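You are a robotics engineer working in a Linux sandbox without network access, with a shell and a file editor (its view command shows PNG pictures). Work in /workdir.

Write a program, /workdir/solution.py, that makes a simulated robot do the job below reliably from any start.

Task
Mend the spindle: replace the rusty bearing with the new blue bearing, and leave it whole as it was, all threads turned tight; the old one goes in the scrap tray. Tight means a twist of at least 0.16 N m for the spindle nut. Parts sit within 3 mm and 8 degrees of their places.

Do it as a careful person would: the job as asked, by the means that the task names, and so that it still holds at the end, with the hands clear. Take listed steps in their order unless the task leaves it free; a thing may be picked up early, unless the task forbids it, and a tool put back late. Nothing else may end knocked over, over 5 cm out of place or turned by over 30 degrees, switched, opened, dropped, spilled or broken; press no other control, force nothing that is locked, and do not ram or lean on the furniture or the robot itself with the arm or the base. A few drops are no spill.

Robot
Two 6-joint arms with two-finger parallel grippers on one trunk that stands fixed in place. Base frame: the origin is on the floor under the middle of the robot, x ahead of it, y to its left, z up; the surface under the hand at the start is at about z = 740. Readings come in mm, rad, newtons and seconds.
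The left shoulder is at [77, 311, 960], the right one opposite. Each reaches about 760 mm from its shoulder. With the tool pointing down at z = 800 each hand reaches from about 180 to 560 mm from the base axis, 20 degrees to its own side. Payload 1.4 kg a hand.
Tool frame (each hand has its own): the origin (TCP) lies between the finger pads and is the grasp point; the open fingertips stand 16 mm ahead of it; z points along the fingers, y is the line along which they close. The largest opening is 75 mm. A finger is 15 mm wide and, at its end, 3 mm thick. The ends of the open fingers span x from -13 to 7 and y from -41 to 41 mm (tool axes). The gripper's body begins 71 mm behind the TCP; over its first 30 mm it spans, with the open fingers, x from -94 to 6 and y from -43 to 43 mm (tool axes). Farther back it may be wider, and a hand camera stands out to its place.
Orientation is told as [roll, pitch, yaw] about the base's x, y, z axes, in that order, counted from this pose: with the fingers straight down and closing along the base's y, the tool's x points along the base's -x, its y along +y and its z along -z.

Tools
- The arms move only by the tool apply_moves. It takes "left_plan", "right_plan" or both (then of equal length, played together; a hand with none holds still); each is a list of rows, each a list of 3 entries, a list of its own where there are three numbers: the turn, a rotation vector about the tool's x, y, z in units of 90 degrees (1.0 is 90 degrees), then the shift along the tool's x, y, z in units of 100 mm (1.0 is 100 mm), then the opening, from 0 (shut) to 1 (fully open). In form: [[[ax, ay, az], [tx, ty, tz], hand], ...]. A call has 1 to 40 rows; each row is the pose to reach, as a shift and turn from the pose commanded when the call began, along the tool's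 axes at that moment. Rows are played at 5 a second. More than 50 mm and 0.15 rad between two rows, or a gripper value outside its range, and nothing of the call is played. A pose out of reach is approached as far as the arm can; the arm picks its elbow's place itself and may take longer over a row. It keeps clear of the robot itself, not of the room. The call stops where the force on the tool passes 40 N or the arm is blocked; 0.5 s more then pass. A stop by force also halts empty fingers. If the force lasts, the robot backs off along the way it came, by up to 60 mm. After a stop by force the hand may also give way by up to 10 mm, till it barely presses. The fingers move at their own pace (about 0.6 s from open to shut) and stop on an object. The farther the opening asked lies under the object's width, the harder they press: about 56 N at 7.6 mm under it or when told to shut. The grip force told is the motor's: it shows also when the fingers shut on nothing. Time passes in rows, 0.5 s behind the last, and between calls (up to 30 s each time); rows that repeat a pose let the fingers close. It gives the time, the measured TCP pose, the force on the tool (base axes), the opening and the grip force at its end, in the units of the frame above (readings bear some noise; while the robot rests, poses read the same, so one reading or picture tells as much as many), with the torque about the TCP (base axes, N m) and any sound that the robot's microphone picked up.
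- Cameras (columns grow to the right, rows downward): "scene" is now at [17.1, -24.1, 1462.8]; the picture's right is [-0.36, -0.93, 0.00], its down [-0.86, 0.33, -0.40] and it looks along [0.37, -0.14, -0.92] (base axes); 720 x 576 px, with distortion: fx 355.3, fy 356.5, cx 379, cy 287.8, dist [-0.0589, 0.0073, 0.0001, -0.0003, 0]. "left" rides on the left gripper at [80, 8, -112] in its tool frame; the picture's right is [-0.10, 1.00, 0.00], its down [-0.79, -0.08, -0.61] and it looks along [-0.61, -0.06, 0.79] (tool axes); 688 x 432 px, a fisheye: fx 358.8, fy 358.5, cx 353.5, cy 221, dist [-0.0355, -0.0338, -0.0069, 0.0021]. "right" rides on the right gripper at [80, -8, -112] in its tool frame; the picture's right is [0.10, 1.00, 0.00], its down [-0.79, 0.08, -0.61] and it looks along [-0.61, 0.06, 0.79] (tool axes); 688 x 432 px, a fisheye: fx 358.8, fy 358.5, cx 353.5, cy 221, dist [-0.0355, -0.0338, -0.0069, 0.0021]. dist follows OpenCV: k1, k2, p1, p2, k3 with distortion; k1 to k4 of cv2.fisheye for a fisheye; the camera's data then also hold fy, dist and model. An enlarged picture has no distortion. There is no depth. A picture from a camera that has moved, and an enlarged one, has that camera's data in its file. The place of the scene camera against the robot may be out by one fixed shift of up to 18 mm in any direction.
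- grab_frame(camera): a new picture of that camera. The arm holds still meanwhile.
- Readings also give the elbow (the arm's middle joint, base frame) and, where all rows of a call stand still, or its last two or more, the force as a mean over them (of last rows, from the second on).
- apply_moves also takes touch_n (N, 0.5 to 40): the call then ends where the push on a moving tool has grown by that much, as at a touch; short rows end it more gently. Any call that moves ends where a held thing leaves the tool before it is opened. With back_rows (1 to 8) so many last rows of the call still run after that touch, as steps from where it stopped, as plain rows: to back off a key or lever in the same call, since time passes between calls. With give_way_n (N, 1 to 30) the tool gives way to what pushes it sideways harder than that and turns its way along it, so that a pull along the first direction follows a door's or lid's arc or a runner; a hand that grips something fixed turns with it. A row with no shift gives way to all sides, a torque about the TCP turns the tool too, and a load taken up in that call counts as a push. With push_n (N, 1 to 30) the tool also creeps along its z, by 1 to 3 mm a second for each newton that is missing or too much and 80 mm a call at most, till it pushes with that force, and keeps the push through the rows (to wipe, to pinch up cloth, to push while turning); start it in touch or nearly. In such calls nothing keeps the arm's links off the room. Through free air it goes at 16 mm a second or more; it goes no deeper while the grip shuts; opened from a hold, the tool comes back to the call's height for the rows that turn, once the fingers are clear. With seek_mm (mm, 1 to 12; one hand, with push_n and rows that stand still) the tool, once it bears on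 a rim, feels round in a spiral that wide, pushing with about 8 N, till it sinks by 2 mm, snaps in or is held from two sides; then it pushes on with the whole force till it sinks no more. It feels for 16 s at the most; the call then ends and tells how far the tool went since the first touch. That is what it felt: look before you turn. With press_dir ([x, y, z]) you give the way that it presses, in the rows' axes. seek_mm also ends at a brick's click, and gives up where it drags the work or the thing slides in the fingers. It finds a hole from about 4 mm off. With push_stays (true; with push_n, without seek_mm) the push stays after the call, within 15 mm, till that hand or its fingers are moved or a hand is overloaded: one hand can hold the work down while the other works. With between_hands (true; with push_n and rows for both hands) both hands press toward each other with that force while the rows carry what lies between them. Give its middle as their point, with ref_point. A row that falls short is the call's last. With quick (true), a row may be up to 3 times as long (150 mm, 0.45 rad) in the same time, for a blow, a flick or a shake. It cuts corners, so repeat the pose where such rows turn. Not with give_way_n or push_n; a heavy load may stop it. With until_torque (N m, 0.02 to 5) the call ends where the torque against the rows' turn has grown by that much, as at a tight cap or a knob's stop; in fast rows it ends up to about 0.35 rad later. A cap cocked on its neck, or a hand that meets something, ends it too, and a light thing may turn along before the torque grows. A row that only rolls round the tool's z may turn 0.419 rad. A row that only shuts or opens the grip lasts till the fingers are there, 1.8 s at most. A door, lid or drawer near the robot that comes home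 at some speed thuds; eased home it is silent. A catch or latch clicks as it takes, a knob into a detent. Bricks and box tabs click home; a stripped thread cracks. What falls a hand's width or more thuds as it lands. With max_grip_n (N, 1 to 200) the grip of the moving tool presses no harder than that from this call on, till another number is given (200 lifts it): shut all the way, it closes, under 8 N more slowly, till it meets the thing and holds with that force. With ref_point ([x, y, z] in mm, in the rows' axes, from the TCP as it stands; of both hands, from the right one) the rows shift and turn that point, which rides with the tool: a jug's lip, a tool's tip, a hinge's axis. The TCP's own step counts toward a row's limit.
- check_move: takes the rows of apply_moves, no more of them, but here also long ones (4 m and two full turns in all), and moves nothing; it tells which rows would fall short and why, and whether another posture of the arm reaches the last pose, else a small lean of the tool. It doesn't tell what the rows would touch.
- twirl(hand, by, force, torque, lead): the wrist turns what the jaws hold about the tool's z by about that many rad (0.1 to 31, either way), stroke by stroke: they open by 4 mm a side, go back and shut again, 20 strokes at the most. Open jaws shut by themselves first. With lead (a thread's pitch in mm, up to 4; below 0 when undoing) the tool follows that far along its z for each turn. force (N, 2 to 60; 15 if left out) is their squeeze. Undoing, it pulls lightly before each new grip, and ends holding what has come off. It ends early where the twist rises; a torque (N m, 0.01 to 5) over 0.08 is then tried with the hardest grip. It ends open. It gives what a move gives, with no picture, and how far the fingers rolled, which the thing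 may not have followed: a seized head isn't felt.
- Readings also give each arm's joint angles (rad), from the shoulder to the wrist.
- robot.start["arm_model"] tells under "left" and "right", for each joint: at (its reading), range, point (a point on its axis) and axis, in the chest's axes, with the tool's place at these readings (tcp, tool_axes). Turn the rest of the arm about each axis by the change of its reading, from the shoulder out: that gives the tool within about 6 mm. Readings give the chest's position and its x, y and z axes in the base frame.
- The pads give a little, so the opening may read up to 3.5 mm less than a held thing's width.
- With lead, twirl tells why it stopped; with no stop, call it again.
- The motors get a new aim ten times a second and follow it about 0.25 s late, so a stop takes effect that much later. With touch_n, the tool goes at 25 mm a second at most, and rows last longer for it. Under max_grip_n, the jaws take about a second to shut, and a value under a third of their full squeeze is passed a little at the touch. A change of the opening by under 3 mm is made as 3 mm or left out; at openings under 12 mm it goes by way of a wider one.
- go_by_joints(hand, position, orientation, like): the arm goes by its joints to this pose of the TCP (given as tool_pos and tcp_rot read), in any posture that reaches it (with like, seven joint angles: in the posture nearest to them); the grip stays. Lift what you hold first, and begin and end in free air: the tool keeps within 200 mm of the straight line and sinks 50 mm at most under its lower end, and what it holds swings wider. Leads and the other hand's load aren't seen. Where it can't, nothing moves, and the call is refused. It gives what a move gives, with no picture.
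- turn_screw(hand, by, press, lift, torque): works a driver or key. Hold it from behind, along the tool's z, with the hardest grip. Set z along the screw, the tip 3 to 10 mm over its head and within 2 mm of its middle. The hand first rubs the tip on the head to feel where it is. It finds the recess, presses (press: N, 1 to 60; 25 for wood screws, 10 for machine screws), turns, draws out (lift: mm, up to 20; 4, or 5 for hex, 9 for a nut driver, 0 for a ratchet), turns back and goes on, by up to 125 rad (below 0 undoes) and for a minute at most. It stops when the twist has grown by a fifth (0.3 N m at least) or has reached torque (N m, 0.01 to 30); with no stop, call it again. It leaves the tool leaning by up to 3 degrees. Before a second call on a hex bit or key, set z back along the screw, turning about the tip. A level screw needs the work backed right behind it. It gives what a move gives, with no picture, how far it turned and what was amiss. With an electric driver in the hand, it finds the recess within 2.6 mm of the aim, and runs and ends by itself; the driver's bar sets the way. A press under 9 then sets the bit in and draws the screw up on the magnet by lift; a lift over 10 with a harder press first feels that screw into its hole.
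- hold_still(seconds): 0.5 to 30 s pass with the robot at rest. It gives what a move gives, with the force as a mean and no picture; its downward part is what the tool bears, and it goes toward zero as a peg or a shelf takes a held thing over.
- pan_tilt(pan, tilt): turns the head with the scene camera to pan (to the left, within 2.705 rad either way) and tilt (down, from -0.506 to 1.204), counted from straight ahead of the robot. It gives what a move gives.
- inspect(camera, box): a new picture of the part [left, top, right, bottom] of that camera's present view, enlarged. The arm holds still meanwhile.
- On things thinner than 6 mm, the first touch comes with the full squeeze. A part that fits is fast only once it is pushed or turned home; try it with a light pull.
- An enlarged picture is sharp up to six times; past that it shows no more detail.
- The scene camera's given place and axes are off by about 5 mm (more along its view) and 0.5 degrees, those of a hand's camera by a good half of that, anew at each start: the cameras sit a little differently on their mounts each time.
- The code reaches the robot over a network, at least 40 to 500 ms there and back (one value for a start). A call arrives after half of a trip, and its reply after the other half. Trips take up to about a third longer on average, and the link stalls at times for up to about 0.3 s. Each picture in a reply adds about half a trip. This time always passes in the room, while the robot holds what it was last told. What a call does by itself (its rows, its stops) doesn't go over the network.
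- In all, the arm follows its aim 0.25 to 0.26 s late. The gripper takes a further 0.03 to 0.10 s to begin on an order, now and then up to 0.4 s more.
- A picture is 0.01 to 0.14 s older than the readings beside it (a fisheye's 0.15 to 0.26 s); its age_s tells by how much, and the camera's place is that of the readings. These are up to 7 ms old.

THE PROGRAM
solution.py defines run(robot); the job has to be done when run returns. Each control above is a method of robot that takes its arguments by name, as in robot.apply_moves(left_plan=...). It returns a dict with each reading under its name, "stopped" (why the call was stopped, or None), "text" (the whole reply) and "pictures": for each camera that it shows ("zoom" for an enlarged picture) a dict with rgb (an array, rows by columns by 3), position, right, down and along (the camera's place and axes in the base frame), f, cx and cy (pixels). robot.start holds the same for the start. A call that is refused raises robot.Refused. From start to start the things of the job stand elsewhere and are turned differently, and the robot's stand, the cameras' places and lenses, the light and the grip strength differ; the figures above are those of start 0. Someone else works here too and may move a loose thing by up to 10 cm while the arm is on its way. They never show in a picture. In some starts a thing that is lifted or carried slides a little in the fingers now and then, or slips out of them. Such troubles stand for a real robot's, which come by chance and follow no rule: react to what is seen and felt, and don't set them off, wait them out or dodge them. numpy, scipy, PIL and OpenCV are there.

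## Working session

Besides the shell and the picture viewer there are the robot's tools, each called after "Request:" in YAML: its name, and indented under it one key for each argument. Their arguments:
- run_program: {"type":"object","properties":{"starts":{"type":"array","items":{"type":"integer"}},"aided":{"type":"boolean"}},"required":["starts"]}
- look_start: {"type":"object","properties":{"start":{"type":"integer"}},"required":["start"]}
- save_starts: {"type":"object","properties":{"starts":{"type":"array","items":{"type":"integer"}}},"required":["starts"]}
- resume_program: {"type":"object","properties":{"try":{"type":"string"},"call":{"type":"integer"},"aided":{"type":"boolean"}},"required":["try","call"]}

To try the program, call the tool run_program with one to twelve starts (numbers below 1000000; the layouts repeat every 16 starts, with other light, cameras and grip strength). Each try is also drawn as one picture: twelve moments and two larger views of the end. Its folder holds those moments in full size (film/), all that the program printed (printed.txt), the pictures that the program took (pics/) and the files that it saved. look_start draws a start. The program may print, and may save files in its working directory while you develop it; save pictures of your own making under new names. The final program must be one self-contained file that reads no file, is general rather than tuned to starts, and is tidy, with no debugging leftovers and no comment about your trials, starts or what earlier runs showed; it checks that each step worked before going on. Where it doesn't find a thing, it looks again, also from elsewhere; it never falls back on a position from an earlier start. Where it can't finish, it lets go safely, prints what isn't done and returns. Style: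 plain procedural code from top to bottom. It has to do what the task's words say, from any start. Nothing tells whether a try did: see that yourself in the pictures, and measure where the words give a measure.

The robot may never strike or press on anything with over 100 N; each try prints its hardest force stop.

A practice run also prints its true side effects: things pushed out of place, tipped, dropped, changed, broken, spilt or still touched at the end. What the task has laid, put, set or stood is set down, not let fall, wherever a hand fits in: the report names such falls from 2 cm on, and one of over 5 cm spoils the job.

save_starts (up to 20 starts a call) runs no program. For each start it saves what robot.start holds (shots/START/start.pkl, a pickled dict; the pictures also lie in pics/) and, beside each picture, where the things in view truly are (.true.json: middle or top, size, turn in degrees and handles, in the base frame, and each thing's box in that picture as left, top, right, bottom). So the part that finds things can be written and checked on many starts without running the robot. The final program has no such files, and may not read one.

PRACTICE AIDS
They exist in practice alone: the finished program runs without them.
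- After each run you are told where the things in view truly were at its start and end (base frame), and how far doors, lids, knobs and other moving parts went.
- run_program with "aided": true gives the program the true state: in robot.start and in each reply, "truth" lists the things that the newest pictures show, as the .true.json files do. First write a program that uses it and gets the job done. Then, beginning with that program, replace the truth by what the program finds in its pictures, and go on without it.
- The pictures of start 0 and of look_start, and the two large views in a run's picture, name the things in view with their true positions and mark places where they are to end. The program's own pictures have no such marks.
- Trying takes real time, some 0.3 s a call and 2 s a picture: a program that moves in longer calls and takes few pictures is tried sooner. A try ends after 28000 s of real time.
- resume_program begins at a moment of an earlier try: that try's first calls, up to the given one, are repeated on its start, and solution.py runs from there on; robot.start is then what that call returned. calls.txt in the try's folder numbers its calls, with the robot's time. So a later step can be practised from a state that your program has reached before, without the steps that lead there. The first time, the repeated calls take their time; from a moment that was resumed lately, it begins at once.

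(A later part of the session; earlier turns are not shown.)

```bash
cd /workdir/dev; cat src/e_task.py
```

```text
# ---------------------------------------------------------------- planning grips and places

ASKEW = 12
GRIP_YAWS = np.arange(-120, 130, 10)
LEAN_LIMITS = ((-46, 52), (-41, 47), (-36, 42), (-28, 36), (-15, 30))


def opening_for(part):
    return min(WIDEST, 2 * (part['radius'] + part['play']))


def grasp(part, yaw, lean):
    """The tool pose that grips a part so that the fingertips stay clear of what it stands on, now and later."""
    askew = tilt(part['pose']) > ASKEW
    tips = 9.5 if askew else 6 * np.cos(np.radians(lean)) + 7 * abs(np.sin(np.radians(lean)))
    point = apply(part['pose'], UP * (part['tips'] + tips))
    point[2] = max(point[2], underside(part, part['pose']) + tips + 2) if askew else point[2]
    return facing(point, yaw, lean, (0, 0, 10))


def grips(job, hand, part):
    """The ways to grip a part, each with how awkward it is.  If the part is askew, the fingers close across its axis.
    The farther off the spindle, the more the tool should lean, since a bent elbow is the steadier."""
    ahead, axis = outward(hand, middle(part)), part['pose'][:3, 2]
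    best_lean = np.interp(apart(shoulder(job['hands'][0]), job['place'][:3, 3]), (440, 480), (16, 25))
    yaws = GRIP_YAWS + ahead
    if ASKEW < tilt(part['pose']) < 180 - ASKEW:
        yaws = np.add((0, 180), np.degrees(np.arctan2(axis[1], axis[0])))
    for yaw, lean in itertools.product(yaws, LEANS):
        grip = grasp(part, yaw, lean)
        leans = np.array([lean, leaning(inv(part['pose']) @ grip)])
        failures = sum(norm(difference(grip, failed) * (60, 60, 60, 1, 1, 1)) < 30 for failed in part['failed grips'])
        yield grip, abs(wrapped(yaw - ahead)) / 4 + np.abs(leans - best_lean).max() + 25 * failures


def room_for(job, hand, part, spot):
    """What a hand has to clear when it takes or leaves a part at a spot."""
    at_shaft = apart(spot, job['place'][:3, 3]) < 12
    line_of_sight = np.linspace((80, 0, -112), (20, 0, -28), 10)
    margins = SHAFT_MARGINS if at_shaft else MOVING_MARGINS if part['play'] == PLAYS[-1] else BENCH_MARGINS
    return {'hand': hand, 'part': part, 'margins': margins, 'air': airspace(job),
            'ground': heights(job, 0.6 * part['play'], part, not at_shaft),
            'gripper': np.vstack([gripper_points(opening_for(part)), line_of_sight])}


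def has_room(room, pose, held):
    """Whether the hand gets to a pose from above.  Where the part seems to sink in, the map is a little too high."""
    part = apply(held, room['part']['block'])
    if shortfall(room['ground'], pose, room['gripper']) > 1 + np.clip(shortfall(room['ground'], pose, part), 0, 5):
        return False
    poses = pose, hovering(room['air'], pose, np.vstack([room['gripper'], part]))
    return reachable(room['hand'], poses, room['margins'])


def set_down_pose(room, held, goal, keyed=False, limits=(-90, 90)):
    """A tool pose that stands the held part at the goal, as nearly upright as the limits of the tool's lean allow.  A
    part that stays askew is laid crosswise, where the wrist can lean both ways; a keyed one makes half turns only."""
    pose, site = goal @ inv(held), goal[:3, 3]
    pose = about(site, pose[:3, 1] * np.radians(leaning(pose) - np.clip(leaning(pose), *limits))) @ pose
    foot, fingertips = underside(room['part'], pose @ held), apply(pose, room['gripper'])[:, 2].min()
    pose = raised(pose, site[2] - np.clip(fingertips, foot - 5, foot))
    away = wrapped(outward(room['hand'], site) - heading(pose))
    turns = away + np.array((90, -90) if tilt(pose @ held) > 30 else YAWS)
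    if keyed:
        turns = [a for a in (0, 180) if abs(wrapped(away - a)) < 50]
    return next((one for one in (spun(pose, site, a) for a in turns) if has_room(room, one, held)), None)


def goal_for(job, part, target):
    return raised(job['tray'], TRAY_FLOOR) if target == 'tray' else raised(job['place'], part['seat'])


def ways(job, part, target):
    """The ways to take a part on towards the target, the handiest first, each as a hand, a grip, an aim (the target, or
    a site on the bench) and the room at the part and at the target.  Only the nearer hand works at the spindle."""
    found = []
    for rank, hand in enumerate(job['hands'][:1 if on_shaft(job, part) else 2]):
        rooms = [room_for(job, hand, part, spot) for spot in (middle(part), goal_for(job, part, target)[:3, 3])]
        for grip, cost in grips(job, hand, part):
            found.append((cost + 8 * rank + (100 if part['laid aside'] else 17), hand, grip, 'aside', *rooms))
            if target != 'aside' and tilt(part['pose']) < ASKEW and (target == 'tray' or rank == 0):
                found.append((cost + 8 * rank, hand, grip, target, *rooms))
    return [way[1:] for way in sorted(found, key=lambda way: way[0])]


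def plan(job, part, target):
    """The hand, the grip and the aim for a part.  In a tight spot, the fingers open less and the joints go farther."""
    goal, keyed = goal_for(job, part, target), target == 'spindle' and part['name'] == 'pulley'
    for gap in PLAYS:
        part['play'] = gap
        for hand, grip, aim, here, there in ways(job, part, target):
            held = inv(grip) @ part['pose']
            if has_room(here, grip, held) and (aim == 'aside' or set_down_pose(there, held, goal, keyed) is not None):
                return hand, grip, aim
    part['lost'] = True
    raise OutOfReach(f"no hand gets at the {part['name']}")


def bare_sites(job, hand, shared, spacing):
    """Bare sites near the spindle, the best first, within reach of the hand or, if shared, of both hands."""
    from_spindle = norm(MAP - job['place'][:2, 3], axis=2)
    cost = from_spindle + 1.5 * np.maximum(0, 110 - depth_in(job['bench']))
    cost += 0.4 * norm(MAP - ((300, 0) if shared else (350, 1.2 * shoulder(hand)[1])), axis=2)
    free = job['bare'] & (heights(job, 0) < job['level'] + 1)
    cost[(depth_in(free) < spacing) | (from_spindle < 2.1 * spacing)] = np.inf
    sites = []
    while np.isfinite(cost.min()) and len(sites) < 60:
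        site = np.append(MAP[np.unravel_index(cost.argmin(), cost.shape)], job['level'])
        cost[norm(MAP - site[:2], axis=2) < 25] = np.inf
        if all(reachable(one, [facing(site + z * UP, outward(one, site), 20) for z in (15, 90)])
               for one in (job['hands'] if shared else [hand])):
            sites.append(site)
    return sites


def plan_site(job, hand, shared):
    """The tool pose that puts the held part down on a bare site, as upright as it can be.  Where it may stay on its
    side, it gets more room."""
    room = room_for(job, hand, hand['part'], np.zeros(3))
    sites = bare_sites(job, hand, shared, 105) if abs(leaning(inv(hand['held']))) > 70 else []
    for limits, site in itertools.product(LEAN_LIMITS, sites or bare_sites(job, hand, shared, 58)):
        pose = set_down_pose(room, hand['held'], rigid(shift=site), limits=limits)
        if pose is not None:
            return pose
    raise Unfinished(f"there's no room to lay the {hand['part']['name']} down")


# ---------------------------------------------------------------- taking and leaving parts

def close_on(job, hand, part):
    """Shuts the fingers and checks by their opening that they hold the part, which they centre and square up."""
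    held = inv(where(hand)) @ part['pose']
    jaws(job['robot'], hand, 0)
    if abs(hand['width'] - (2 * part['radius'] - 1.2)) > 2.6:
        jaws(job['robot'], hand, opening_for(part))
        raise Mishap(f"the fingers missed the {part['name']}")
    centre, axis = apply(held, UP * part['height'] / 2), held[:3, 2]
    hand.update(part=part, held=about(centre, np.cross(axis, axis * (1, 0, 1)), (0, -centre[1], 0)) @ held)
    part['seated'] = False


def let_go(job, hand):
    part, hand['part'] = hand['part'], None
    part['pose'] = load_pose(hand)
    jaws(job['robot'], hand, opening_for(part))
    return part


def take(job, hand, part, grip):
    """Goes down on a part, looks once more and grips it.  A part that lies under the housing's rim is drawn out."""
    travel(job, hand, grip)
    if abs(hand['opening'] * WIDEST - opening_for(part)) > 1:
        jaws(job['robot'], hand, opening_for(part))
    before, axis = middle(part), part['pose'][:3, 2]
    settle(job['robot'], hand, raised(grip, 8), 2)
    look_at(job, hand, part)
    if axis @ part['pose'][:3, 2] < 0 and not part['reversible']:
        raise Mishap(f"the {part['name']} lies the other way up")
    settle(job['robot'], hand, rigid(shift=middle(part) - before) @ grip, 1.2)
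    close_on(job, hand, part)
    away = (middle(part) - job['place'][:3, 3]) * (1, 1, 0)
    overhang = part['radius'] + 36 - norm(away)
    if overhang > 0 and not on_shaft(job, part):
        move(job['robot'], hand, rigid(shift=8 * UP + overhang * away / norm(away)) @ where(hand), 5, shake=True)


def leave(job, hand):
    """Lets go of the part, draws the fingers back and sees where it stands."""
    part = let_go(job, hand)
    hand['sag'] = np.zeros(6)
    move(job['robot'], hand, raised(where(hand), 20), 8, shake=True)
    look_at(job, hand, part, close=tilt(part['pose']) < 6)


def set_down(job, hand, pose):
    settle(job['robot'], hand, raised(pose, 12), 2.5)
    touch_down(job, hand, pose)
    if where(hand)[2, 3] > pose[2, 3] + 8:
        raise Mishap(f"something is in the way of the {hand['part']['name']}")
    leave(job, hand)


def lay_aside(job, hand, shared=False):
    """Sets the held part down on a site that looks bare from close by; if shared, on one that both hands reach."""
    travel(job, hand, where(hand))
    check_hold(hand, photo(job, hand))
    for _ in range(5):
        pose = plan_site(job, hand, shared)
        site = (pose @ hand['held'])[:3, 3]
        travel(job, hand, pose)
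        if looks_bare(job, hand, site):
            hand['part']['laid aside'] = True
            return set_down(job, hand, pose)
        job['bare'] &= norm(MAP - site[:2], axis=2) > 40
    raise Mishap('every site is taken')


def tray_pose(job, hand):
    goal = goal_for(job, hand['part'], 'tray')
    pose = set_down_pose(room_for(job, hand, hand['part'], goal[:3, 3]), hand['held'], goal)
    if pose is None:
        raise Mishap("the hand doesn't get into the tray")
    return pose


def lay_in_tray(job, hand):
    """Looks at the tray from above and sets the held part down in its middle."""
    travel(job, hand, raised(tray_pose(job, hand), 100))
    check_hold(hand, photo(job, hand))
    picture = job['robot'].grab_frame(camera=hand['side'])['pictures'][hand['side']]
    spread = [0.02, 0.02, 0.15, 20, 20, 4]
    pose, share = fit(picture, hand_camera(hand), TRAY, job['tray'], spread, known_things(job, hand), 50)
    if share < SHOWS:
        job['tray'] = None
        raise Mishap("the tray isn't where it was")
    job['tray'] = rigid(turn(UP * np.radians(heading(pose))), pose[:3, 3])
    pose = tray_pose(job, hand)
    travel(job, hand, pose)
    set_down(job, hand, pose)


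# ---------------------------------------------------------------- work at the spindle

FIRM_TWIST = 0.3


def foot_height(job, hand):
    return load_pose(hand)[2, 3] - job['level']


def on_axis(job, hand, height, yaw):
    """The tool pose, at a yaw, that holds the part upright on the shaft's axis with its foot at a height."""
    pose = raised(job['place'], height) @ inv(hand['held'])
    return spun(pose, job['place'][:3, 3], wrapped(yaw - heading(pose)))


def keyed_yaw(job, hand):
    """The tool's yaw at which the held part goes on; for the pulley, that at which its flats match the shaft's."""
    yaw = outward(hand, job['place'][:3, 3])
    if hand['part']['name'] == 'pulley':
        yaw += wrapped(heading(job['place'] @ inv(hand['held'])) - yaw, 180)
    return yaw


def line_up(job, hand, height, swing=0.0):
    """Brings the held part onto the shaft's axis, by the part and the spindle in one picture."""
    settle(job['robot'], hand, on_axis(job, hand, height, keyed_yaw(job, hand) + swing), 2)
    picture = photo(job, hand)
    check_hold(hand, picture)
    sight(job, hand, picture)
    settle(job['robot'], hand, on_axis(job, hand, height, keyed_yaw(job, hand) + swing))


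def come_over(job, hand, swing=0.0):
    travel(job, hand, where(hand))
    check_hold(hand, photo(job, hand))
    travel(job, hand, on_axis(job, hand, SHAFT_TOP + 10, keyed_yaw(job, hand) + swing))
    line_up(job, hand, SHAFT_TOP + 7, swing)


def slide_on(job, hand):
    """Lowers the held part down the shaft in shaken steps.  Wherever it catches, it is lined up anew and aimed a
    little against the way in which it drifted off."""
    seat, bias = hand['part']['seat'], np.zeros(3)
    come_over(job, hand)
    for swing in (0, 0, 0, 2.5, -2.5, 5, -5, 8, -8):
        yaw, before = keyed_yaw(job, hand) + swing, np.inf
        while foot_height(job, hand) < before - 2:
            before = foot_height(job, hand)
            pose = rigid(shift=bias) @ on_axis(job, hand, max(before - 13, seat - 7), yaw)
            move(job['robot'], hand, pose, 4, shake=True)
        if foot_height(job, hand) < seat + 2:
            return leave(job, hand)
        drift = (load_pose(hand) - job['place'])[:3, 3] * (1, 1, 0)
        bias = (bias - np.clip(drift, -3, 3)) / 2
        line_up(job, hand, foot_height(job, hand) + 8)
    raise Mishap(f"the {hand['part']['name']} doesn't slide home")


def swing_for(job, hand, pose):
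    """How far the tool, leaning as in a pose, can swing round the shaft either way from outward."""
    centre = job['place'][:3, 3]
    ground, points = heights(job, 8, spindle=False), gripper_points(56)
    pose = spun(pose, centre, outward(hand, centre) - heading(pose))
    for swing in (90, 75, 60, 45, 30, 15):
        poses = [spun(pose, centre, degrees, rise) for degrees in np.linspace(-swing, swing, 7) for rise in (-6, 12)]
        if all(shortfall(ground, one, points) < 0 for one in poses) and reachable(hand, poses, SHAFT_MARGINS):
            return swing
    return 0


def plan_strokes(job, hand, nut):
    """The lean at which the hand swings farthest round the nut, and that swing."""
    swing, lean = max(((swing_for(job, hand, grasp(nut, 0, lean)), lean) for lean in (11, 14, 8, 17, 20, 23, 26)),
                      key=lambda way: way[0])
    if not swing:
        raise Unfinished("the hand can't turn the nut")
    return swing, lean


def grip_nut(job, hand, nut, yaw, lean, look):
    """Swings the open fingers round the nut to a yaw and grips it there."""
    centre = job['place'][:3, 3]
    start = raised(grasp(nut, heading(where(hand)), lean), 3)
    ahead = outward(hand, centre)
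    swing = yaw - ahead - wrapped(heading(start) - ahead)
    follow(job['robot'], hand, line(where(hand), start, 8) + arc(start, centre, swing))
    if look:
        settle(job['robot'], hand, raised(grasp(nut, yaw, lean), 4), 2)
        look_at(job, hand, nut)
        nut['pose'] = raised(job['place'], nut['pose'][2, 3] - job['level'])
    settle(job['robot'], hand, grasp(nut, yaw, lean), 1.2)
    close_on(job, hand, nut)


def comes_off(job, hand):
    """Pulls lightly at the held nut, and farther if it gives.  Tells whether it follows."""
    start = where(hand)
    for pull, rise in ((13, 4), (24, 11)):
        stopped = play(job['robot'], hand, line(where(hand), raised(start, pull), 4), shake=True)
        if stopped or where(hand)[2, 3] < start[2, 3] + rise:
            return False
    return True


def release_nut(job, hand, height):
    nut = let_go(job, hand)
    nut['pose'] = raised(job['place'], np.clip(height, nut['seat'], SHAFT_TOP))


def unscrew(job, hand, nut):
    """Turns the nut, stroke by stroke, until it comes away in the fingers."""
    centre = job['place'][:3, 3]
    swing, lean = plan_strokes(job, hand, nut)
    first, rise = outward(hand, centre) - swing, PITCH * swing / 180
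    for stroke in range(2000 // swing):
        grip_nut(job, hand, nut, first, lean, stroke % 4 == 0)
        height = nut['pose'][2, 3] - job['level'] + rise
        follow(job['robot'], hand, arc(grasp(nut, first, lean), centre, 2 * swing, rise))
        if (stroke == 0 or height > nut['seat'] + 6) and comes_off(job, hand):
            return
        release_nut(job, hand, height)
    raise Mishap("the nut doesn't come off")


def start_thread(job, hand):
    """Presses the held nut on the end of the shaft and turns it until the thread holds it."""
    centre, swing = job['place'][:3, 3], max(20, swing_for(job, hand, on_axis(job, hand, SHAFT_TOP, 0)))
    for _ in range(4):
        come_over(job, hand, swing)
        pose = on_axis(job, hand, SHAFT_TOP - 7, outward(hand, centre) + swing)
        move(job['robot'], hand, pose, 3, shake=True)
        play(job['robot'], hand, arc(pose, centre, -2 * swing), until_torque=0.25)
        if not comes_off(job, hand):
            return release_nut(job, hand, SHAFT_TOP - 1)
    raise Mishap("the nut doesn't catch the thread")


def screw_down(job, hand, nut):
    """Runs the nut down and turns it on in small steps until the twist, less the wrist's own friction, is firm."""
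    centre = job['place'][:3, 3]
    swing, lean = plan_strokes(job, hand, nut)
    first, drop, friction = outward(hand, centre) + swing, PITCH * swing / 180, [0.1]
    for stroke in range(2000 // swing):
        grip_nut(job, hand, nut, first, lean, stroke % 4 == 0)
        if stroke == 0 and comes_off(job, hand):
            raise Mishap("the nut isn't on its thread")
        height, pose = nut['pose'][2, 3] - job['level'] - drop, raised(grasp(nut, first, lean), -2)
        if play(job['robot'], hand, arc(pose, centre, -2 * swing, -drop), until_torque=0.15):
            done = (first - heading(where(hand)) + 20) % 360 - 20
            for degrees in np.arange(done + 2, min(done + 60, 2 * swing), 2):
                follow(job['robot'], hand, [spun(pose, centre, -degrees, -drop)])
                if hand['twist'] > np.median(friction) + FIRM_TWIST:
                    return leave(job, hand)
        else:
            friction.append(hand['twist'])
        release_nut(job, hand, height)
    raise Mishap("the nut doesn't get tight")


# ---------------------------------------------------------------- the job

def has_arrived(job, part, target):
    if target == 'spindle':
        return part['seated'] or part['name'] == 'nut' and on_shaft(job, part)
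    if target == 'tray':
        return (np.abs(apply(inv(job['tray']), middle(part))) < (60, 40, 30)).all()
    return apart(middle(part), job['place'][:3, 3]) > 100 and tilt(part['pose']) < ASKEW


def approach(job, hand, part, grip):
    """Makes room for a hand, brings it over a part with open fingers and looks at the part.  Gives the picture."""
    put_to_work(job, hand)
    travel(job, hand, grip)
    jaws(job['robot'], hand, opening_for(part))
    return look_at(job, hand, part, close=False)


def carry(job, part, target):
    """Takes a part to the target, or to a site from which it can be taken there."""
    hand, grip, aim = plan(job, part, target)
    try:
        approach(job, hand, part, grip)
        if part['name'] == 'nut' and on_shaft(job, part):
            unscrew(job, hand, part)
        else:
            chosen, grip, aim = plan(job, part, target)
            if chosen is not hand:
                return
            take(job, hand, part, grip)
    except Mishap:
        part['failed grips'].append(grip)
        raise
    if aim == 'aside':
        lay_aside(job, hand, shared=target == 'tray' or hand is not job['hands'][0])
    elif aim == 'tray':
        lay_in_tray(job, hand)
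    elif part['name'] == 'nut':
        start_thread(job, hand)
    else:
        slide_on(job, hand)


def free_hand(job, hand, shared=False):
    """After a mishap, empties a hand: the nut stays on its thread, and any other part is laid aside."""
    hand['sag'], part = np.zeros(6), hand['part']
    if part and part['name'] == 'nut' and apart(load_pose(hand)[:3, 3], job['place'][:3, 3]) < 20:
        if foot_height(job, hand) < SHAFT_TOP + 3 and not comes_off(job, hand):
            return release_nut(job, hand, foot_height(job, hand))
    if part:
        lay_aside(job, hand, shared)
    elif hand['opening'] == 0:
        jaws(job['robot'], hand, WIDEST)


def persist(job, part, step, *arguments):
    """Repeats a step with a part until it says that it is done, and puts things in order after each mishap."""
    for attempt in range(10):
        try:
            for hand in job['hands'] if attempt else ():
                free_hand(job, hand, part['rusty'] or hand is not job['hands'][0])
            if part['lost']:
                seek(job, part)
            if step(job, part, *arguments):
                return
        except Mishap as mishap:
            print('Trying again:', mishap)
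    raise Unfinished(f"the {part['name']} gave trouble again and again")


def bring(job, part, target):
    if not has_arrived(job, part, target):
        carry(job, part, target)
    return has_arrived(job, part, target)


def scrap(job, bearing):
    """Sets the bearing down in the tray.  One that fell into the tray stays as it lies only if no hand gets at it."""
    if job['tray'] is None:
        survey(job)
    if job['tray'] is None:
        raise Mishap('the tray is nowhere to be seen')
    try:
        carry(job, bearing, 'tray')
    except OutOfReach:
        if not has_arrived(job, bearing, 'tray'):
            raise
    return has_arrived(job, bearing, 'tray')


def examine(job, bearing):
    hand, grip, _ = plan(job, bearing, 'aside')
    picture = approach(job, hand, bearing, grip)
    bearing['rusty'] = is_rusty(job, picture, hand_camera(hand), bearing, bearing['pose'])
    return True


def fasten(job, nut, pulley):
    """Starts the nut on its thread and turns it tight.  If it jams on the way, the pulley under it is seated anew."""
    if not bring(job, nut, 'spindle'):
        return False
    hand, grip, _ = plan(job, nut, 'aside')
    approach(job, hand, nut, grip)
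    screw_down(job, hand, nut)
    if not nut['seated']:
        print('The nut jammed above its seat.')
        for part, target in ((nut, 'aside'), (pulley, 'aside'), (pulley, 'spindle')):
            persist(job, part, bring, target)
    return nut['seated']


def take_stock(job, new):
    """Finds the spindle, the tray and the new bearing, turning the head where it has to."""
    for hand in job['hands']:
        park(job, hand)
    for pan, nod in ((0.2, 1.05), (-0.3, 1.0), (0.6, 1.0), (0.0, 0.8), (0.0, 1.15)):
        job['robot'].pan_tilt(pan=pan, tilt=nod)
        if find_spindle(job, scene_picture(job)):
            job['hands'].sort(key=lambda hand: apart(shoulder(hand), job['place'][:3, 3]))
            for part in job['parts']:
                if part['seated']:
                    part['pose'] = raised(job['place'], part['seat'])
            survey(job)
            if job['tray'] is not None and not new['lost']:
                return
    if job['tray'] is None or job['bench'] is None:
        raise Unfinished("the spindle and the scrap tray aren't both to be seen")
    seek(job, new)


def mend(job, to_do):
    """Takes the spindle apart down to the rusty bearing, swaps that for the new one and builds the spindle up again."""
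    *stack, new = job['parts']
    take_stock(job, new)
    removed = []
    for part in reversed(stack):
        if 'bearing' in part['name']:
            persist(job, part, examine)
        if part['rusty'] or part is stack[0]:
            break
        persist(job, part, bring, 'aside')
        removed.append(part)
    if part['rusty']:
        persist(job, part, scrap)
        to_do.remove('scrap the rusty bearing')
        new['seat'] = part['seat']
        persist(job, new, bring, 'spindle')
        to_do.remove('fit the new bearing')
    else:
        print('Neither bearing looks rusty.')
    for part in reversed(removed[1:]):
        persist(job, part, bring, 'spindle')
    to_do.remove('build the spindle up')
    persist(job, removed[0], fasten, removed[1])
    to_do.remove('tighten the nut')


def withdraw(job):
    """Sets down whatever is still held and takes the hands clear."""
    for hand in job['hands']:
        try:
            if hand['part']:
                try:
                    lay_aside(job, hand)
                except Unfinished:
                    touch_down(job, hand, where(hand))
                    let_go(job, hand)
            park(job, hand)
        except (Mishap, job['robot'].Refused) as trouble:
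            print(f"The {hand['side']} hand stays where it is:", trouble)


def new_job(robot):
    """All that is known.  place: the spindle's pose; level: the bench's height; bench, bare, tall: masks on the map."""
    parts = [part | {'seated': True} for part in spindle_parts()]
    parts.append(new_part('new bearing', bearing_shape, 21, 12, 0, 2) | {'lost': True})
    return {'robot': robot, 'hands': [new_hand(robot, side) for side in ('left', 'right')], 'parts': parts,
            'place': None, 'level': None, 'tray': None, 'bench': None, 'bare': None, 'tall': None}


def run(robot):
    job = new_job(robot)
    to_do = ['scrap the rusty bearing', 'fit the new bearing', 'build the spindle up', 'tighten the nut']
    try:
        mend(job, to_do)
    except (Mishap, Unfinished, robot.Refused) as trouble:
        print('Giving up:', trouble)
    withdraw(job)
    print('Not done: ' + '; '.join(to_do) if to_do else 'The spindle is mended.')
```

```bash
cd /workdir/dev; cat src/d_look.py src/c_bench.py
```

```text
# ---------------------------------------------------------------- ways through the air

SAFE_HEIGHT = 55
LEANS = range(-40, 50, 5)
YAWS = (0, 20, -20, 40, -40, 60, -60, 80, -80)


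def airspace(job):
    return np.maximum(heights(job, 14), job['level'] + SAFE_HEIGHT) + 9


def riders(width, part=None, held=None):
    """Points of the gripper and of the part in it."""
    return np.vstack([gripper_points(width)] + ([apply(held, part['block'])] if part else []))


def hovering(air, pose, points):
    return raised(pose, max(0, shortfall(air, pose, points)))


def travel(job, hand, goal):
    """Lifts the tool clear and brings it over everything to the goal, or as low over the goal as is clear."""
    air, points, start = airspace(job), riders(hand['width'], hand['part'], hand['held']), where(hand)
    pace = 14 if hand['part'] else 24
    last = joints_for(hand, goal, hand['chain']['at'])[0]
    steps = np.linspace(0, 1, len(line(start, goal, pace)) + 1)
    path = [rigid(true_pose(hand, hand['joints'] + s * (last - hand['joints']))[:3, :3],
                  start[:3, 3] + s * (goal - start)[:3, 3]) for s in steps[:-1]] + [goal]
    needed = np.array([max(0, shortfall(air, pose, points)) for pose in path])
    lifts = (needed - pace * np.abs(np.subtract.outer(*[np.arange(len(path))] * 2))).max(1)
    path = [raised(pose, lift) for pose, lift in zip(path, lifts)]
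    path = line(start, path[0], 10) + path[1:] + line(path[-1], raised(goal, needed[-1]), 12)
    hand['parked'] = False
    follow(job['robot'], hand, path, shake=True)


def parking(hand):
    side = 1 if hand['side'] == 'left' else -1
    return facing(np.array([250, 470 * side, 1025]), 20 * side, 0)


def park(job, hand):
    if not hand['parked']:
        if job['bench'] is None:
            move(job['robot'], hand, parking(hand), 24)
        else:
            travel(job, hand, parking(hand))
        hand['parked'] = True


def viewpoint(job, hand, point, yaws=YAWS):
    """A pose in free air from which the hand's camera sees a point before the fingers."""
    air, points = airspace(job), riders(WIDEST)
    for distance, lean, yaw in itertools.product((280, 340, 400, 460), (15, 25, 5, 35), yaws):
        pose = facing(point, outward(hand, point) + yaw, lean, (80 - 0.42 * distance, 0, 0.906 * distance - 112))
        if shortfall(air, raised(pose, -20), points) <= 0 and reachable(hand, [pose]):
            return pose
    return None


# ---------------------------------------------------------------- looking with the hands

SHOWS = 0.4


def photo(job, hand, window=(210, 0, 490, 280)):
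    return job['robot'].inspect(camera=hand['side'], box=list(window))['pictures']['zoom']


def hand_camera(hand):
    return where(hand) @ hand['mount']


def known_things(job, hand=None, but=None, spindle=True):
    """The known things, each with its pose, that may hide something from a camera."""
    found = [(part['body'], part['pose']) for part in resting(job, but) if spindle or not part['seated']]
    found += [(STAND, job['place'])] if spindle else []
    if hand:
        found.append((gripper_shape(hand['width']), where(hand)))
        found += [(hand['part']['body'], load_pose(hand))] if hand['part'] else []
    return found


def sight(job, hand, picture, turns=0.02, shifts=3, reaches=(20,)):
    """Corrects the hand's pose by the spindle in its picture."""
    tool, pose = where(hand), job['place']
    for reach in reaches:
        pose, share = fit(picture, hand_camera(hand), spindle_body(job), pose, [turns] * 3 + [shifts] * 3,
                          known_things(job, hand, spindle=False), reach, tool[:3, 3])
    if share < SHOWS:
        raise Mishap(f"the {hand['side']} hand doesn't see the spindle")
    learn(hand, job['place'] @ inv(pose) @ tool)


def calibrate(job, hand):
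    """Finds where the hand's camera sits from the fingers in its picture, and the arm's error from the spindle."""
    for yaws in (YAWS, (40, 20, 0), (-40, -20, 0)):
        pose = viewpoint(job, hand, job['place'][:3, 3] + 60 * UP, yaws)
        if pose is None:
            raise Unfinished(f"the {hand['side']} hand finds no view of the spindle")
        travel(job, hand, pose)
        if hand['mount'] is None:
            picture = photo(job, hand, (210, 100, 490, 380))
            given = inv(hand['read']) @ camera_pose(picture)
            edges = finger_edges(hand['width'])
            fingers, share = fit(picture, given, edges, np.eye(4), [0.004] * 3 + [3] * 3, reach=30)
            if share < SHOWS:
                continue
            hand['mount'] = inv(fingers) @ given
        sight(job, hand, photo(job, hand), 0.06, 10, (60, 40) if hand['calibrated'] else (160, 100, 60, 40))
        hand['calibrated'] = True
    if not hand['calibrated']:
        raise Mishap(f"the {hand['side']} camera doesn't see its fingers")


def put_to_work(job, hand):
    for other in job['hands']:
        if other is not hand:
            park(job, other)
    if not hand['calibrated']:
        calibrate(job, hand)


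def note_pose(job, part, pose):
    """Notes where a part is.  Of two like ends, the upper one or that nearer to the robot counts as its top."""
    if part['reversible'] and pose[:3, 2] @ (-0.2, 0, 1) < 0:
        pose = pose @ rigid(DOWN, UP * part['height'])
    part.update(pose=pose, lost=False)
    seat = job['place'][2, 3] + part['seat']
    part['seated'] = on_shaft(job, part) and abs(pose[2, 3] - seat) < 2.5 and tilt(pose) < 6


def way_up(job, hand, pulley, picture, pose):
    """From above the pulley's two ends look alike, but on its head its wheel lies lower by the height of the hub.  So
    it counts as lying the noted way up, unless that would sink it into the ground or leave it in the air."""
    if abs(pose[2, 2]) < 0.995:
        return pose
    reversal, spread = rigid(DOWN, UP * (pulley['height'] + HUB)), [0.03, 0.03, 0.1, 10, 10, 15]
    guess = pose @ reversal if pose[2, 2] * pulley['pose'][2, 2] < -0.5 else pose
    pose, _ = fit(picture, hand_camera(hand), pulley['body'], guess, spread, known_things(job, hand, pulley))
    sunk = look_up(heights(job, 0, pulley), pose[:3, 3]) - underside(pulley, pose)
    return pose @ reversal if 4.5 < sunk * pose[2, 2] < 12 else pose


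def look_at(job, hand, part, close=True):
    """Notes a part's pose anew from the hand's picture, which it gives.  Unless the noted pose is known to be close,
    the part may lie some way off and otherwise, but then has to show the more clearly."""
    picture = photo(job, hand)
    if on_shaft(job, part):
        part['seated'] = False
        sight(job, hand, picture)
        pose, share = fit(picture, hand_camera(hand), part['body'], part['pose'], [0.03, 0.03, 0.1, 1.5, 1.5, 2],
                          known_things(job, hand, part), 15)
    elif close:
        pose, share = fit(picture, hand_camera(hand), part['body'], part['pose'], [0.03, 0.03, 0.1, 3, 3, 3],
                          known_things(job, hand, part), 25)
    else:
        guesses = [part['pose']] + lying_poses(part, np.append(middle(part)[:2], underside(part, part['pose'])))
        pose, share = recognise(job, part, picture, hand_camera(hand), guesses, 30, hand)
        if norm(middle(part | {'pose': pose}) - middle(part)) > 12 or 25 < tilt(inv(part['pose']) @ pose) < 155:
            share -= 0.17
    if share < SHOWS:
        part['lost'] = True
        raise Mishap(f"the {part['name']} isn't where it was")
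    if part['name'] == 'pulley' and not on_shaft(job, part):
        pose = way_up(job, hand, part, picture, pose)
    note_pose(job, part, pose)
    return picture


def check_hold(hand, picture):
    """Notes how the part sits in the fingers."""
    part, gripper = hand['part'], [(gripper_shape(hand['width']), np.eye(4))]
    spread = [0.03, 0.15, 0.1, 3, 2, 3]
    pose, share = fit(picture, hand['mount'], part['body'], hand['held'], spread, gripper, 40, (0, 0, 10))
    if share < SHOWS:
        raise Mishap(f"the {part['name']} doesn't show in the fingers")
    hand['held'] = pose


def is_rusty(job, picture, camera, part, pose):
    """Whether a bearing's seal, on the side towards the camera, is brown rather than blue."""
    angle = np.linspace(0, 2 * np.pi, 60)
    top = part['height'] * (apply(inv(pose), camera[:3, 3])[2] > 0)
    ring = apply(pose, np.column_stack([15.3 * np.cos(angle), 15.3 * np.sin(angle), top + 0 * angle]))
    seen = in_sight(ring, known_things(job, but=part), camera)
    red, _, blue = colours(picture, camera, ring[None])[0].T
    return np.nanmedian(((blue - red) / (blue + red))[seen if seen.any() else ~seen]) < 0.05


def looks_bare(job, hand, site):
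    """Whether nothing lies on the bench round a site, as far as the hand's camera sees it."""
    points, camera = map_at(job['level'])[norm(MAP - site[:2], axis=2) < 50], hand_camera(hand)
    seen = np.ones(len(points), bool)
    for shift in np.vstack([np.eye(3), -np.eye(3)]) * 5:
        seen &= in_sight(points + shift, known_things(job, hand), camera)
    colour = np.log(colours(photo(job, hand), camera, points[None])[0])
    colour = colour[seen & np.isfinite(colour[:, 0])]
    if len(colour) < 50:
        return True
    usual = np.median(colour, axis=0)
    return (np.abs(colour - usual).max(1) > 0.35).mean() < 0.02 and usual[0] < usual[1] + 0.3


# ---------------------------------------------------------------- looking for things

def lying_poses(part, spot):
    """The ways in which a part may lie on a spot: on its foot, on its head or on its side."""
    ends = (0,) if part['reversible'] else (0, 180)
    yaws = range(0, 180, 30) if part['name'] == 'pulley' else (0,)
    stances = [(end, yaw, part['height'] / 2) for end in ends for yaw in yaws]
    stances += [(90, yaw, part['radius']) for yaw in range(0, 180 * len(ends), 30)]
    return [rigid(Rotation.from_euler('xyz', [0, over, yaw], degrees=True).as_matrix(), spot + UP * height)
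            @ rigid(shift=-UP * part['height'] / 2) for over, yaw, height in stances]


def plausibility(job, part, pose):
    """0 for a pose that is another thing's, and less than 1 for a part that doesn't stand."""
    centre, points = apply(pose, UP * part['height'] / 2), apply(inv(job['place']) @ pose, part['block'])
    in_stand = ((norm(points[:, :2], axis=1) < 18) & (points[:, 2] < 28)).any()
    if in_stand or any(norm(centre - middle(other)) < 10 and not other['seated'] for other in resting(job, part)):
        return 0.0
    return 1.0 if tilt(pose) < 8 or tilt(pose) > 172 else 0.87


def recognise(job, part, picture, camera, guesses, slack, hand=None):
    """The best fit of a part near one of the guesses.  The best few are also tried propped up on something."""
    body, hiding, waist = part['body'], known_things(job, hand, part), UP * part['height'] / 2
    reach = slack * picture['f'] / norm(guesses[0][:3, 3] - camera[:3, 3])
    fits = [fit(picture, camera, body, guess, [0.04, 0.04, 0.3, slack, slack, 4], hiding, reach, apply(guess, waist))
            for guess in guesses]
    for pose, _ in sorted(fits, key=lambda result: -result[1])[:3]:
        for vector in np.vstack([np.eye(3)[:2], -np.eye(3)[:2], np.zeros(3)]) * 0.3:
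            guess = about(apply(pose, waist), vector) @ pose
            propped, share = fit(picture, camera, body, guess, [0.3] * 3 + [10] * 3, hiding, 0, apply(pose, waist))
            fits.append((propped, share - 0.04))
    pose, share = best_fit((pose, share * plausibility(job, part, pose)) for pose, share in fits)
    if share > SHOWS and 'bearing' in part['name'] and is_rusty(job, picture, camera, part, pose) != part['rusty']:
        return pose, 0.0
    return pose, share


def survey(job):
    """Parks the hands, maps the bench from the head and looks for the lost parts."""
    for hand in job['hands']:
        park(job, hand)
    picture = scene_picture(job)
    find_tray(job, picture)
    spots = map_bench(job, picture)
    zooms = [enlarged(job, picture, spot) for spot in spots[:6]]
    for part in job['parts']:
        if part['lost']:
            pose, share = best_fit(recognise(job, part, zoom, camera_pose(zoom), lying_poses(part, spot), 25)
                                   for spot, zoom in zip(spots, zooms))
            if share > SHOWS:
                note_pose(job, part, pose)


def hideouts(job, part):
    """Points at which to look for a part that the head doesn't find, each with the poses to try there."""
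    centre, ground = job['place'][:3, 3], heights(job, 0, part)
    yield centre + 80 * UP, [raised(job['place'], z) for z in np.arange(part['seat'], SHAFT_TOP + 4, 4)], 2
    points = [centre + 60 * turn(UP * angle)[0] for angle in np.radians(np.arange(0, 360, 60))]
    points += [] if job['tray'] is None else [job['tray'][:3, 3]]
    points += [middle(other) + (30, 0, 0) for other in resting(job, part) if not on_shaft(job, other)]
    if part['pose'] is not None:
        last = middle(part)
        points += [last + step for step in box((0, -90, 90), (0, -90, 90), [0])]
        points.sort(key=lambda point: apart(point, last))
    for point in points:
        spots = point + box((0, -45, 45), (0, -45, 45), [0])
        spots[:, 2] = look_up(ground, spots)
        guesses = [pose for spot in spots if spot[2] < job['level'] + 30 for pose in lying_poses(part, spot)]
        if guesses and look_up(job['bench'], point):
            yield np.append(point[:2], job['level']), guesses, 28


def seek(job, part):
    """Looks for a lost part from the head, then with the hands."""
    part['laid aside'] = False
    survey(job)
    for point, guesses, slack in hideouts(job, part):
        if not part['lost']:
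            return
        hand = next((hand for hand in job['hands'] if viewpoint(job, hand, point) is not None), None)
        if hand:
            put_to_work(job, hand)
            travel(job, hand, viewpoint(job, hand, point))
            picture = photo(job, hand)
            if apart(point, job['place'][:3, 3]) < 70:
                sight(job, hand, picture)
            pose, share = recognise(job, part, picture, hand_camera(hand), guesses, slack, hand)
            if share > SHOWS + 0.1:
                note_pose(job, part, pose)
    if part['lost']:
        raise Mishap(f"the {part['name']} is nowhere to be seen")
# ---------------------------------------------------------------- the map of the bench

CELL = 2.0
MAP_CORNER = np.array([130.0, -640.0])
MAP = MAP_CORNER + CELL * np.moveaxis(np.mgrid[:360, :640], 0, -1)
ROUGH_LEVEL = 740.0
ROBOT_SHELF = box((100, 160), (-430, 430), [900])


def map_at(level):
    return np.dstack([MAP, np.full(MAP.shape[:2], level)])


def look_up(grid, points):
    index = np.clip(np.round((points[..., :2] - MAP_CORNER) / CELL).astype(int), 0, np.array(grid.shape) - 1)
    return grid[index[..., 0], index[..., 1]]


def footprint(points):
    """The cells within the convex outline of points."""
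    corners = np.round((points[:, :2] - MAP_CORNER) / CELL).astype(np.int32)[:, ::-1].copy()
    return cv2.fillConvexPoly(np.zeros(MAP.shape[:2], np.uint8), cv2.convexHull(corners), 1) > 0


def disc(radius):
    size = 2 * int(radius / CELL) + 1
    return cv2.getStructuringElement(cv2.MORPH_ELLIPSE, (size, size))


def grown(mask, radius):
    return cv2.dilate(mask.astype(np.uint8), disc(radius)) > 0


def shrunk(mask, radius):
    return ~grown(~mask, radius)


def depth_in(mask):
    return CELL * cv2.distanceTransform(mask.astype(np.uint8), cv2.DIST_L2, 5)


def patches(mask, least):
    """The mask's connected patches of at least that area, the largest first."""
    _, labels, stats, _ = cv2.connectedComponentsWithStats(mask.astype(np.uint8))
    areas = stats[1:, cv2.CC_STAT_AREA] * CELL ** 2
    return [labels == k + 1 for k in np.argsort(-areas) if areas[k] >= least]


def on_shaft(job, part):
    return part['pose'] is not None and apart(part['pose'][:3, 3], job['place'][:3, 3]) < 12


def resting(job, but=None):
    """The parts that lie at a known place."""
    away = [hand['part'] for hand in job['hands']] + [but]
    return [part for part in job['parts'] if not part['lost'] and not any(part is other for other in away)]


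def blocks(job, but=None, spindle=True):
    """The corners of convex blocks round all that is known to stand on the bench."""
    found = [apply(job['place'], block) for block in STAND_BLOCKS if spindle]
    found += [apply(job['tray'], block) for block in TRAY_BLOCKS if job['tray'] is not None]
    parts = [part for part in resting(job, but) if spindle or not on_shaft(job, part)]
    return found + [apply(part['pose'], part['block']) for part in parts]


def heights(job, margin, but=None, spindle=True):
    """How high it is at every cell, each thing widened by a margin.  Large unknown things count as steep hills."""
    grid = job['level'] + np.minimum(3 * depth_in(job['tall']), 300)
    for block in blocks(job, but, spindle) + [ROBOT_SHELF]:
        grid = np.maximum(grid, footprint(block) * block[:, 2].max())
    return cv2.dilate(grid.astype(np.float32), disc(margin))


def shortfall(grid, pose, points):
    """How far a pose would have to rise for points that ride with it to clear the map."""
    points = apply(pose, points)
    return (look_up(grid, points) - points[:, 2]).max()


def contrast(image):
    """How much each cell differs from the bench's own colour, which may drift slowly across the map; over 1 is much."""
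    image = np.log(image)
    before_robot = (np.abs(MAP - (470, 0)) < (140, 400)).all(2)
    usual = np.nanmedian(image[before_robot], axis=0)
    for _ in range(3):
        change = np.nan_to_num(image - usual, nan=9)
        unlike = np.maximum(np.abs(change).max(2) / 0.19, np.ptp(change, axis=2) / 0.11)
        weight = cv2.GaussianBlur((unlike < 1).astype(np.float32), (0, 0), 25)[..., None]
        usual = cv2.GaussianBlur(np.where(unlike[..., None] < 1, image, 0), (0, 0), 25) / (weight + 1e-9)
    return unlike


def find_tray(job, picture):
    """Notes the tray's pose if all of it shows in the picture."""
    camera = camera_pose(picture)
    red, green, blue = np.moveaxis(colours(picture, camera, map_at(job['level'] + 13)), -1, 0)
    for patch in patches(grown((red > 1.7 * green) & (red > 1.7 * blue), 2), 9000):
        centre, size, angle = cv2.minAreaRect(MAP[patch].astype(np.float32))
        if 145 < max(size) < 200 and 105 < min(size) < 160:
            yaw = angle if size[0] > size[1] else angle + 90
            job['tray'] = rigid(turn(UP * np.radians(yaw)), (*centre, job['level']))
            return


def map_bench(job, picture):
    """Notes the bare bench, large things such as the leaflet, and parts that are gone from their places.  Gives the
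    places of small unknown things."""
    camera = camera_pose(picture)
    unlike = contrast(colours(picture, camera, map_at(job['level'])))
    pieces = patches(shrunk(unlike < 1, 4) & (MAP[..., 0] > 200), 20000)
    if not pieces:
        return []
    for part in resting(job):
        if not on_shaft(job, part) and (unlike[footprint(apply(part['pose'], part['block']))] < 1).mean() > 0.7:
            part['lost'] = True
    bench = footprint(MAP[pieces[0]])
    unknown = bench & (unlike > 1) & (unlike < 40)
    eye = camera[:3, 3]
    for block in blocks(job):
        shadow = eye + (block - eye) * (eye[2] - job['level']) / (eye[2] - block[:, 2:])
        unknown &= ~grown(footprint(shadow), 7)
    job['tall'] = np.zeros_like(bench)
    for patch in patches(grown(shrunk(grown(unknown, 6), 42), 36), 10000):
        job['tall'] |= footprint(MAP[unknown & grown(patch, 18)])
    job['bench'], job['bare'] = bench, bench & ~job['tall'] & ~grown(shrunk(unknown, 2), 2)
    marked = unknown & (unlike > 2) & ~grown(job['tall'], 6) & shrunk(bench, 6)
    return [np.append(MAP[patch].mean(0), job['level']) for patch in patches(shrunk(grown(marked, 8), 10), 40)]


def scene_picture(job):
    return job['robot'].grab_frame(camera='scene')['pictures']['scene']


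def enlarged(job, picture, point):
    """A new picture of the scene camera, enlarged round a point."""
    size = np.array(picture['rgb'].shape[1::-1])
    corner = np.clip(pixels(picture, apply(inv(camera_pose(picture)), point)) - size / 10, 0, size * 0.8).astype(int)
    window = np.append(corner, corner + size // 5).tolist()
    return job['robot'].inspect(camera='scene', box=window)['pictures']['zoom']


def spindle_body(job):
    return joined(STAND, *[part['make'](part['seat']) for part in job['parts'] if part['seated']])


def find_spindle(job, picture):
    """Tries the spindle's model on the green things in view, the nearest first, and notes its pose."""
    red, green, blue = np.moveaxis(colours(picture, camera_pose(picture), map_at(ROUGH_LEVEL + 65)), -1, 0)
    spots = [MAP[patch].mean(0) for patch in patches((green > 1.6 * red) & (green > 1.15 * blue), 500)]
    body = spindle_body(job)
    for x, y in sorted(spots, key=norm)[:4]:
        zoom = enlarged(job, picture, (x, y, ROUGH_LEVEL + 50))
        guesses = [rigid(turn(UP * yaw), (x + 5, y, ROUGH_LEVEL)) for yaw in np.radians(np.arange(-80, 100, 20))]
        pose, share = best_fit(fit(zoom, camera_pose(zoom), body, guess, [0.01, 0.01, 0.2, 20, 20, 20], reach=60)
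                               for guess in guesses)
        if share > 0.45:
            job['place'], job['level'] = rigid(turn(UP * np.radians(heading(pose))), pose[:3, 3]), pose[2, 3]
            return True
    return False
```

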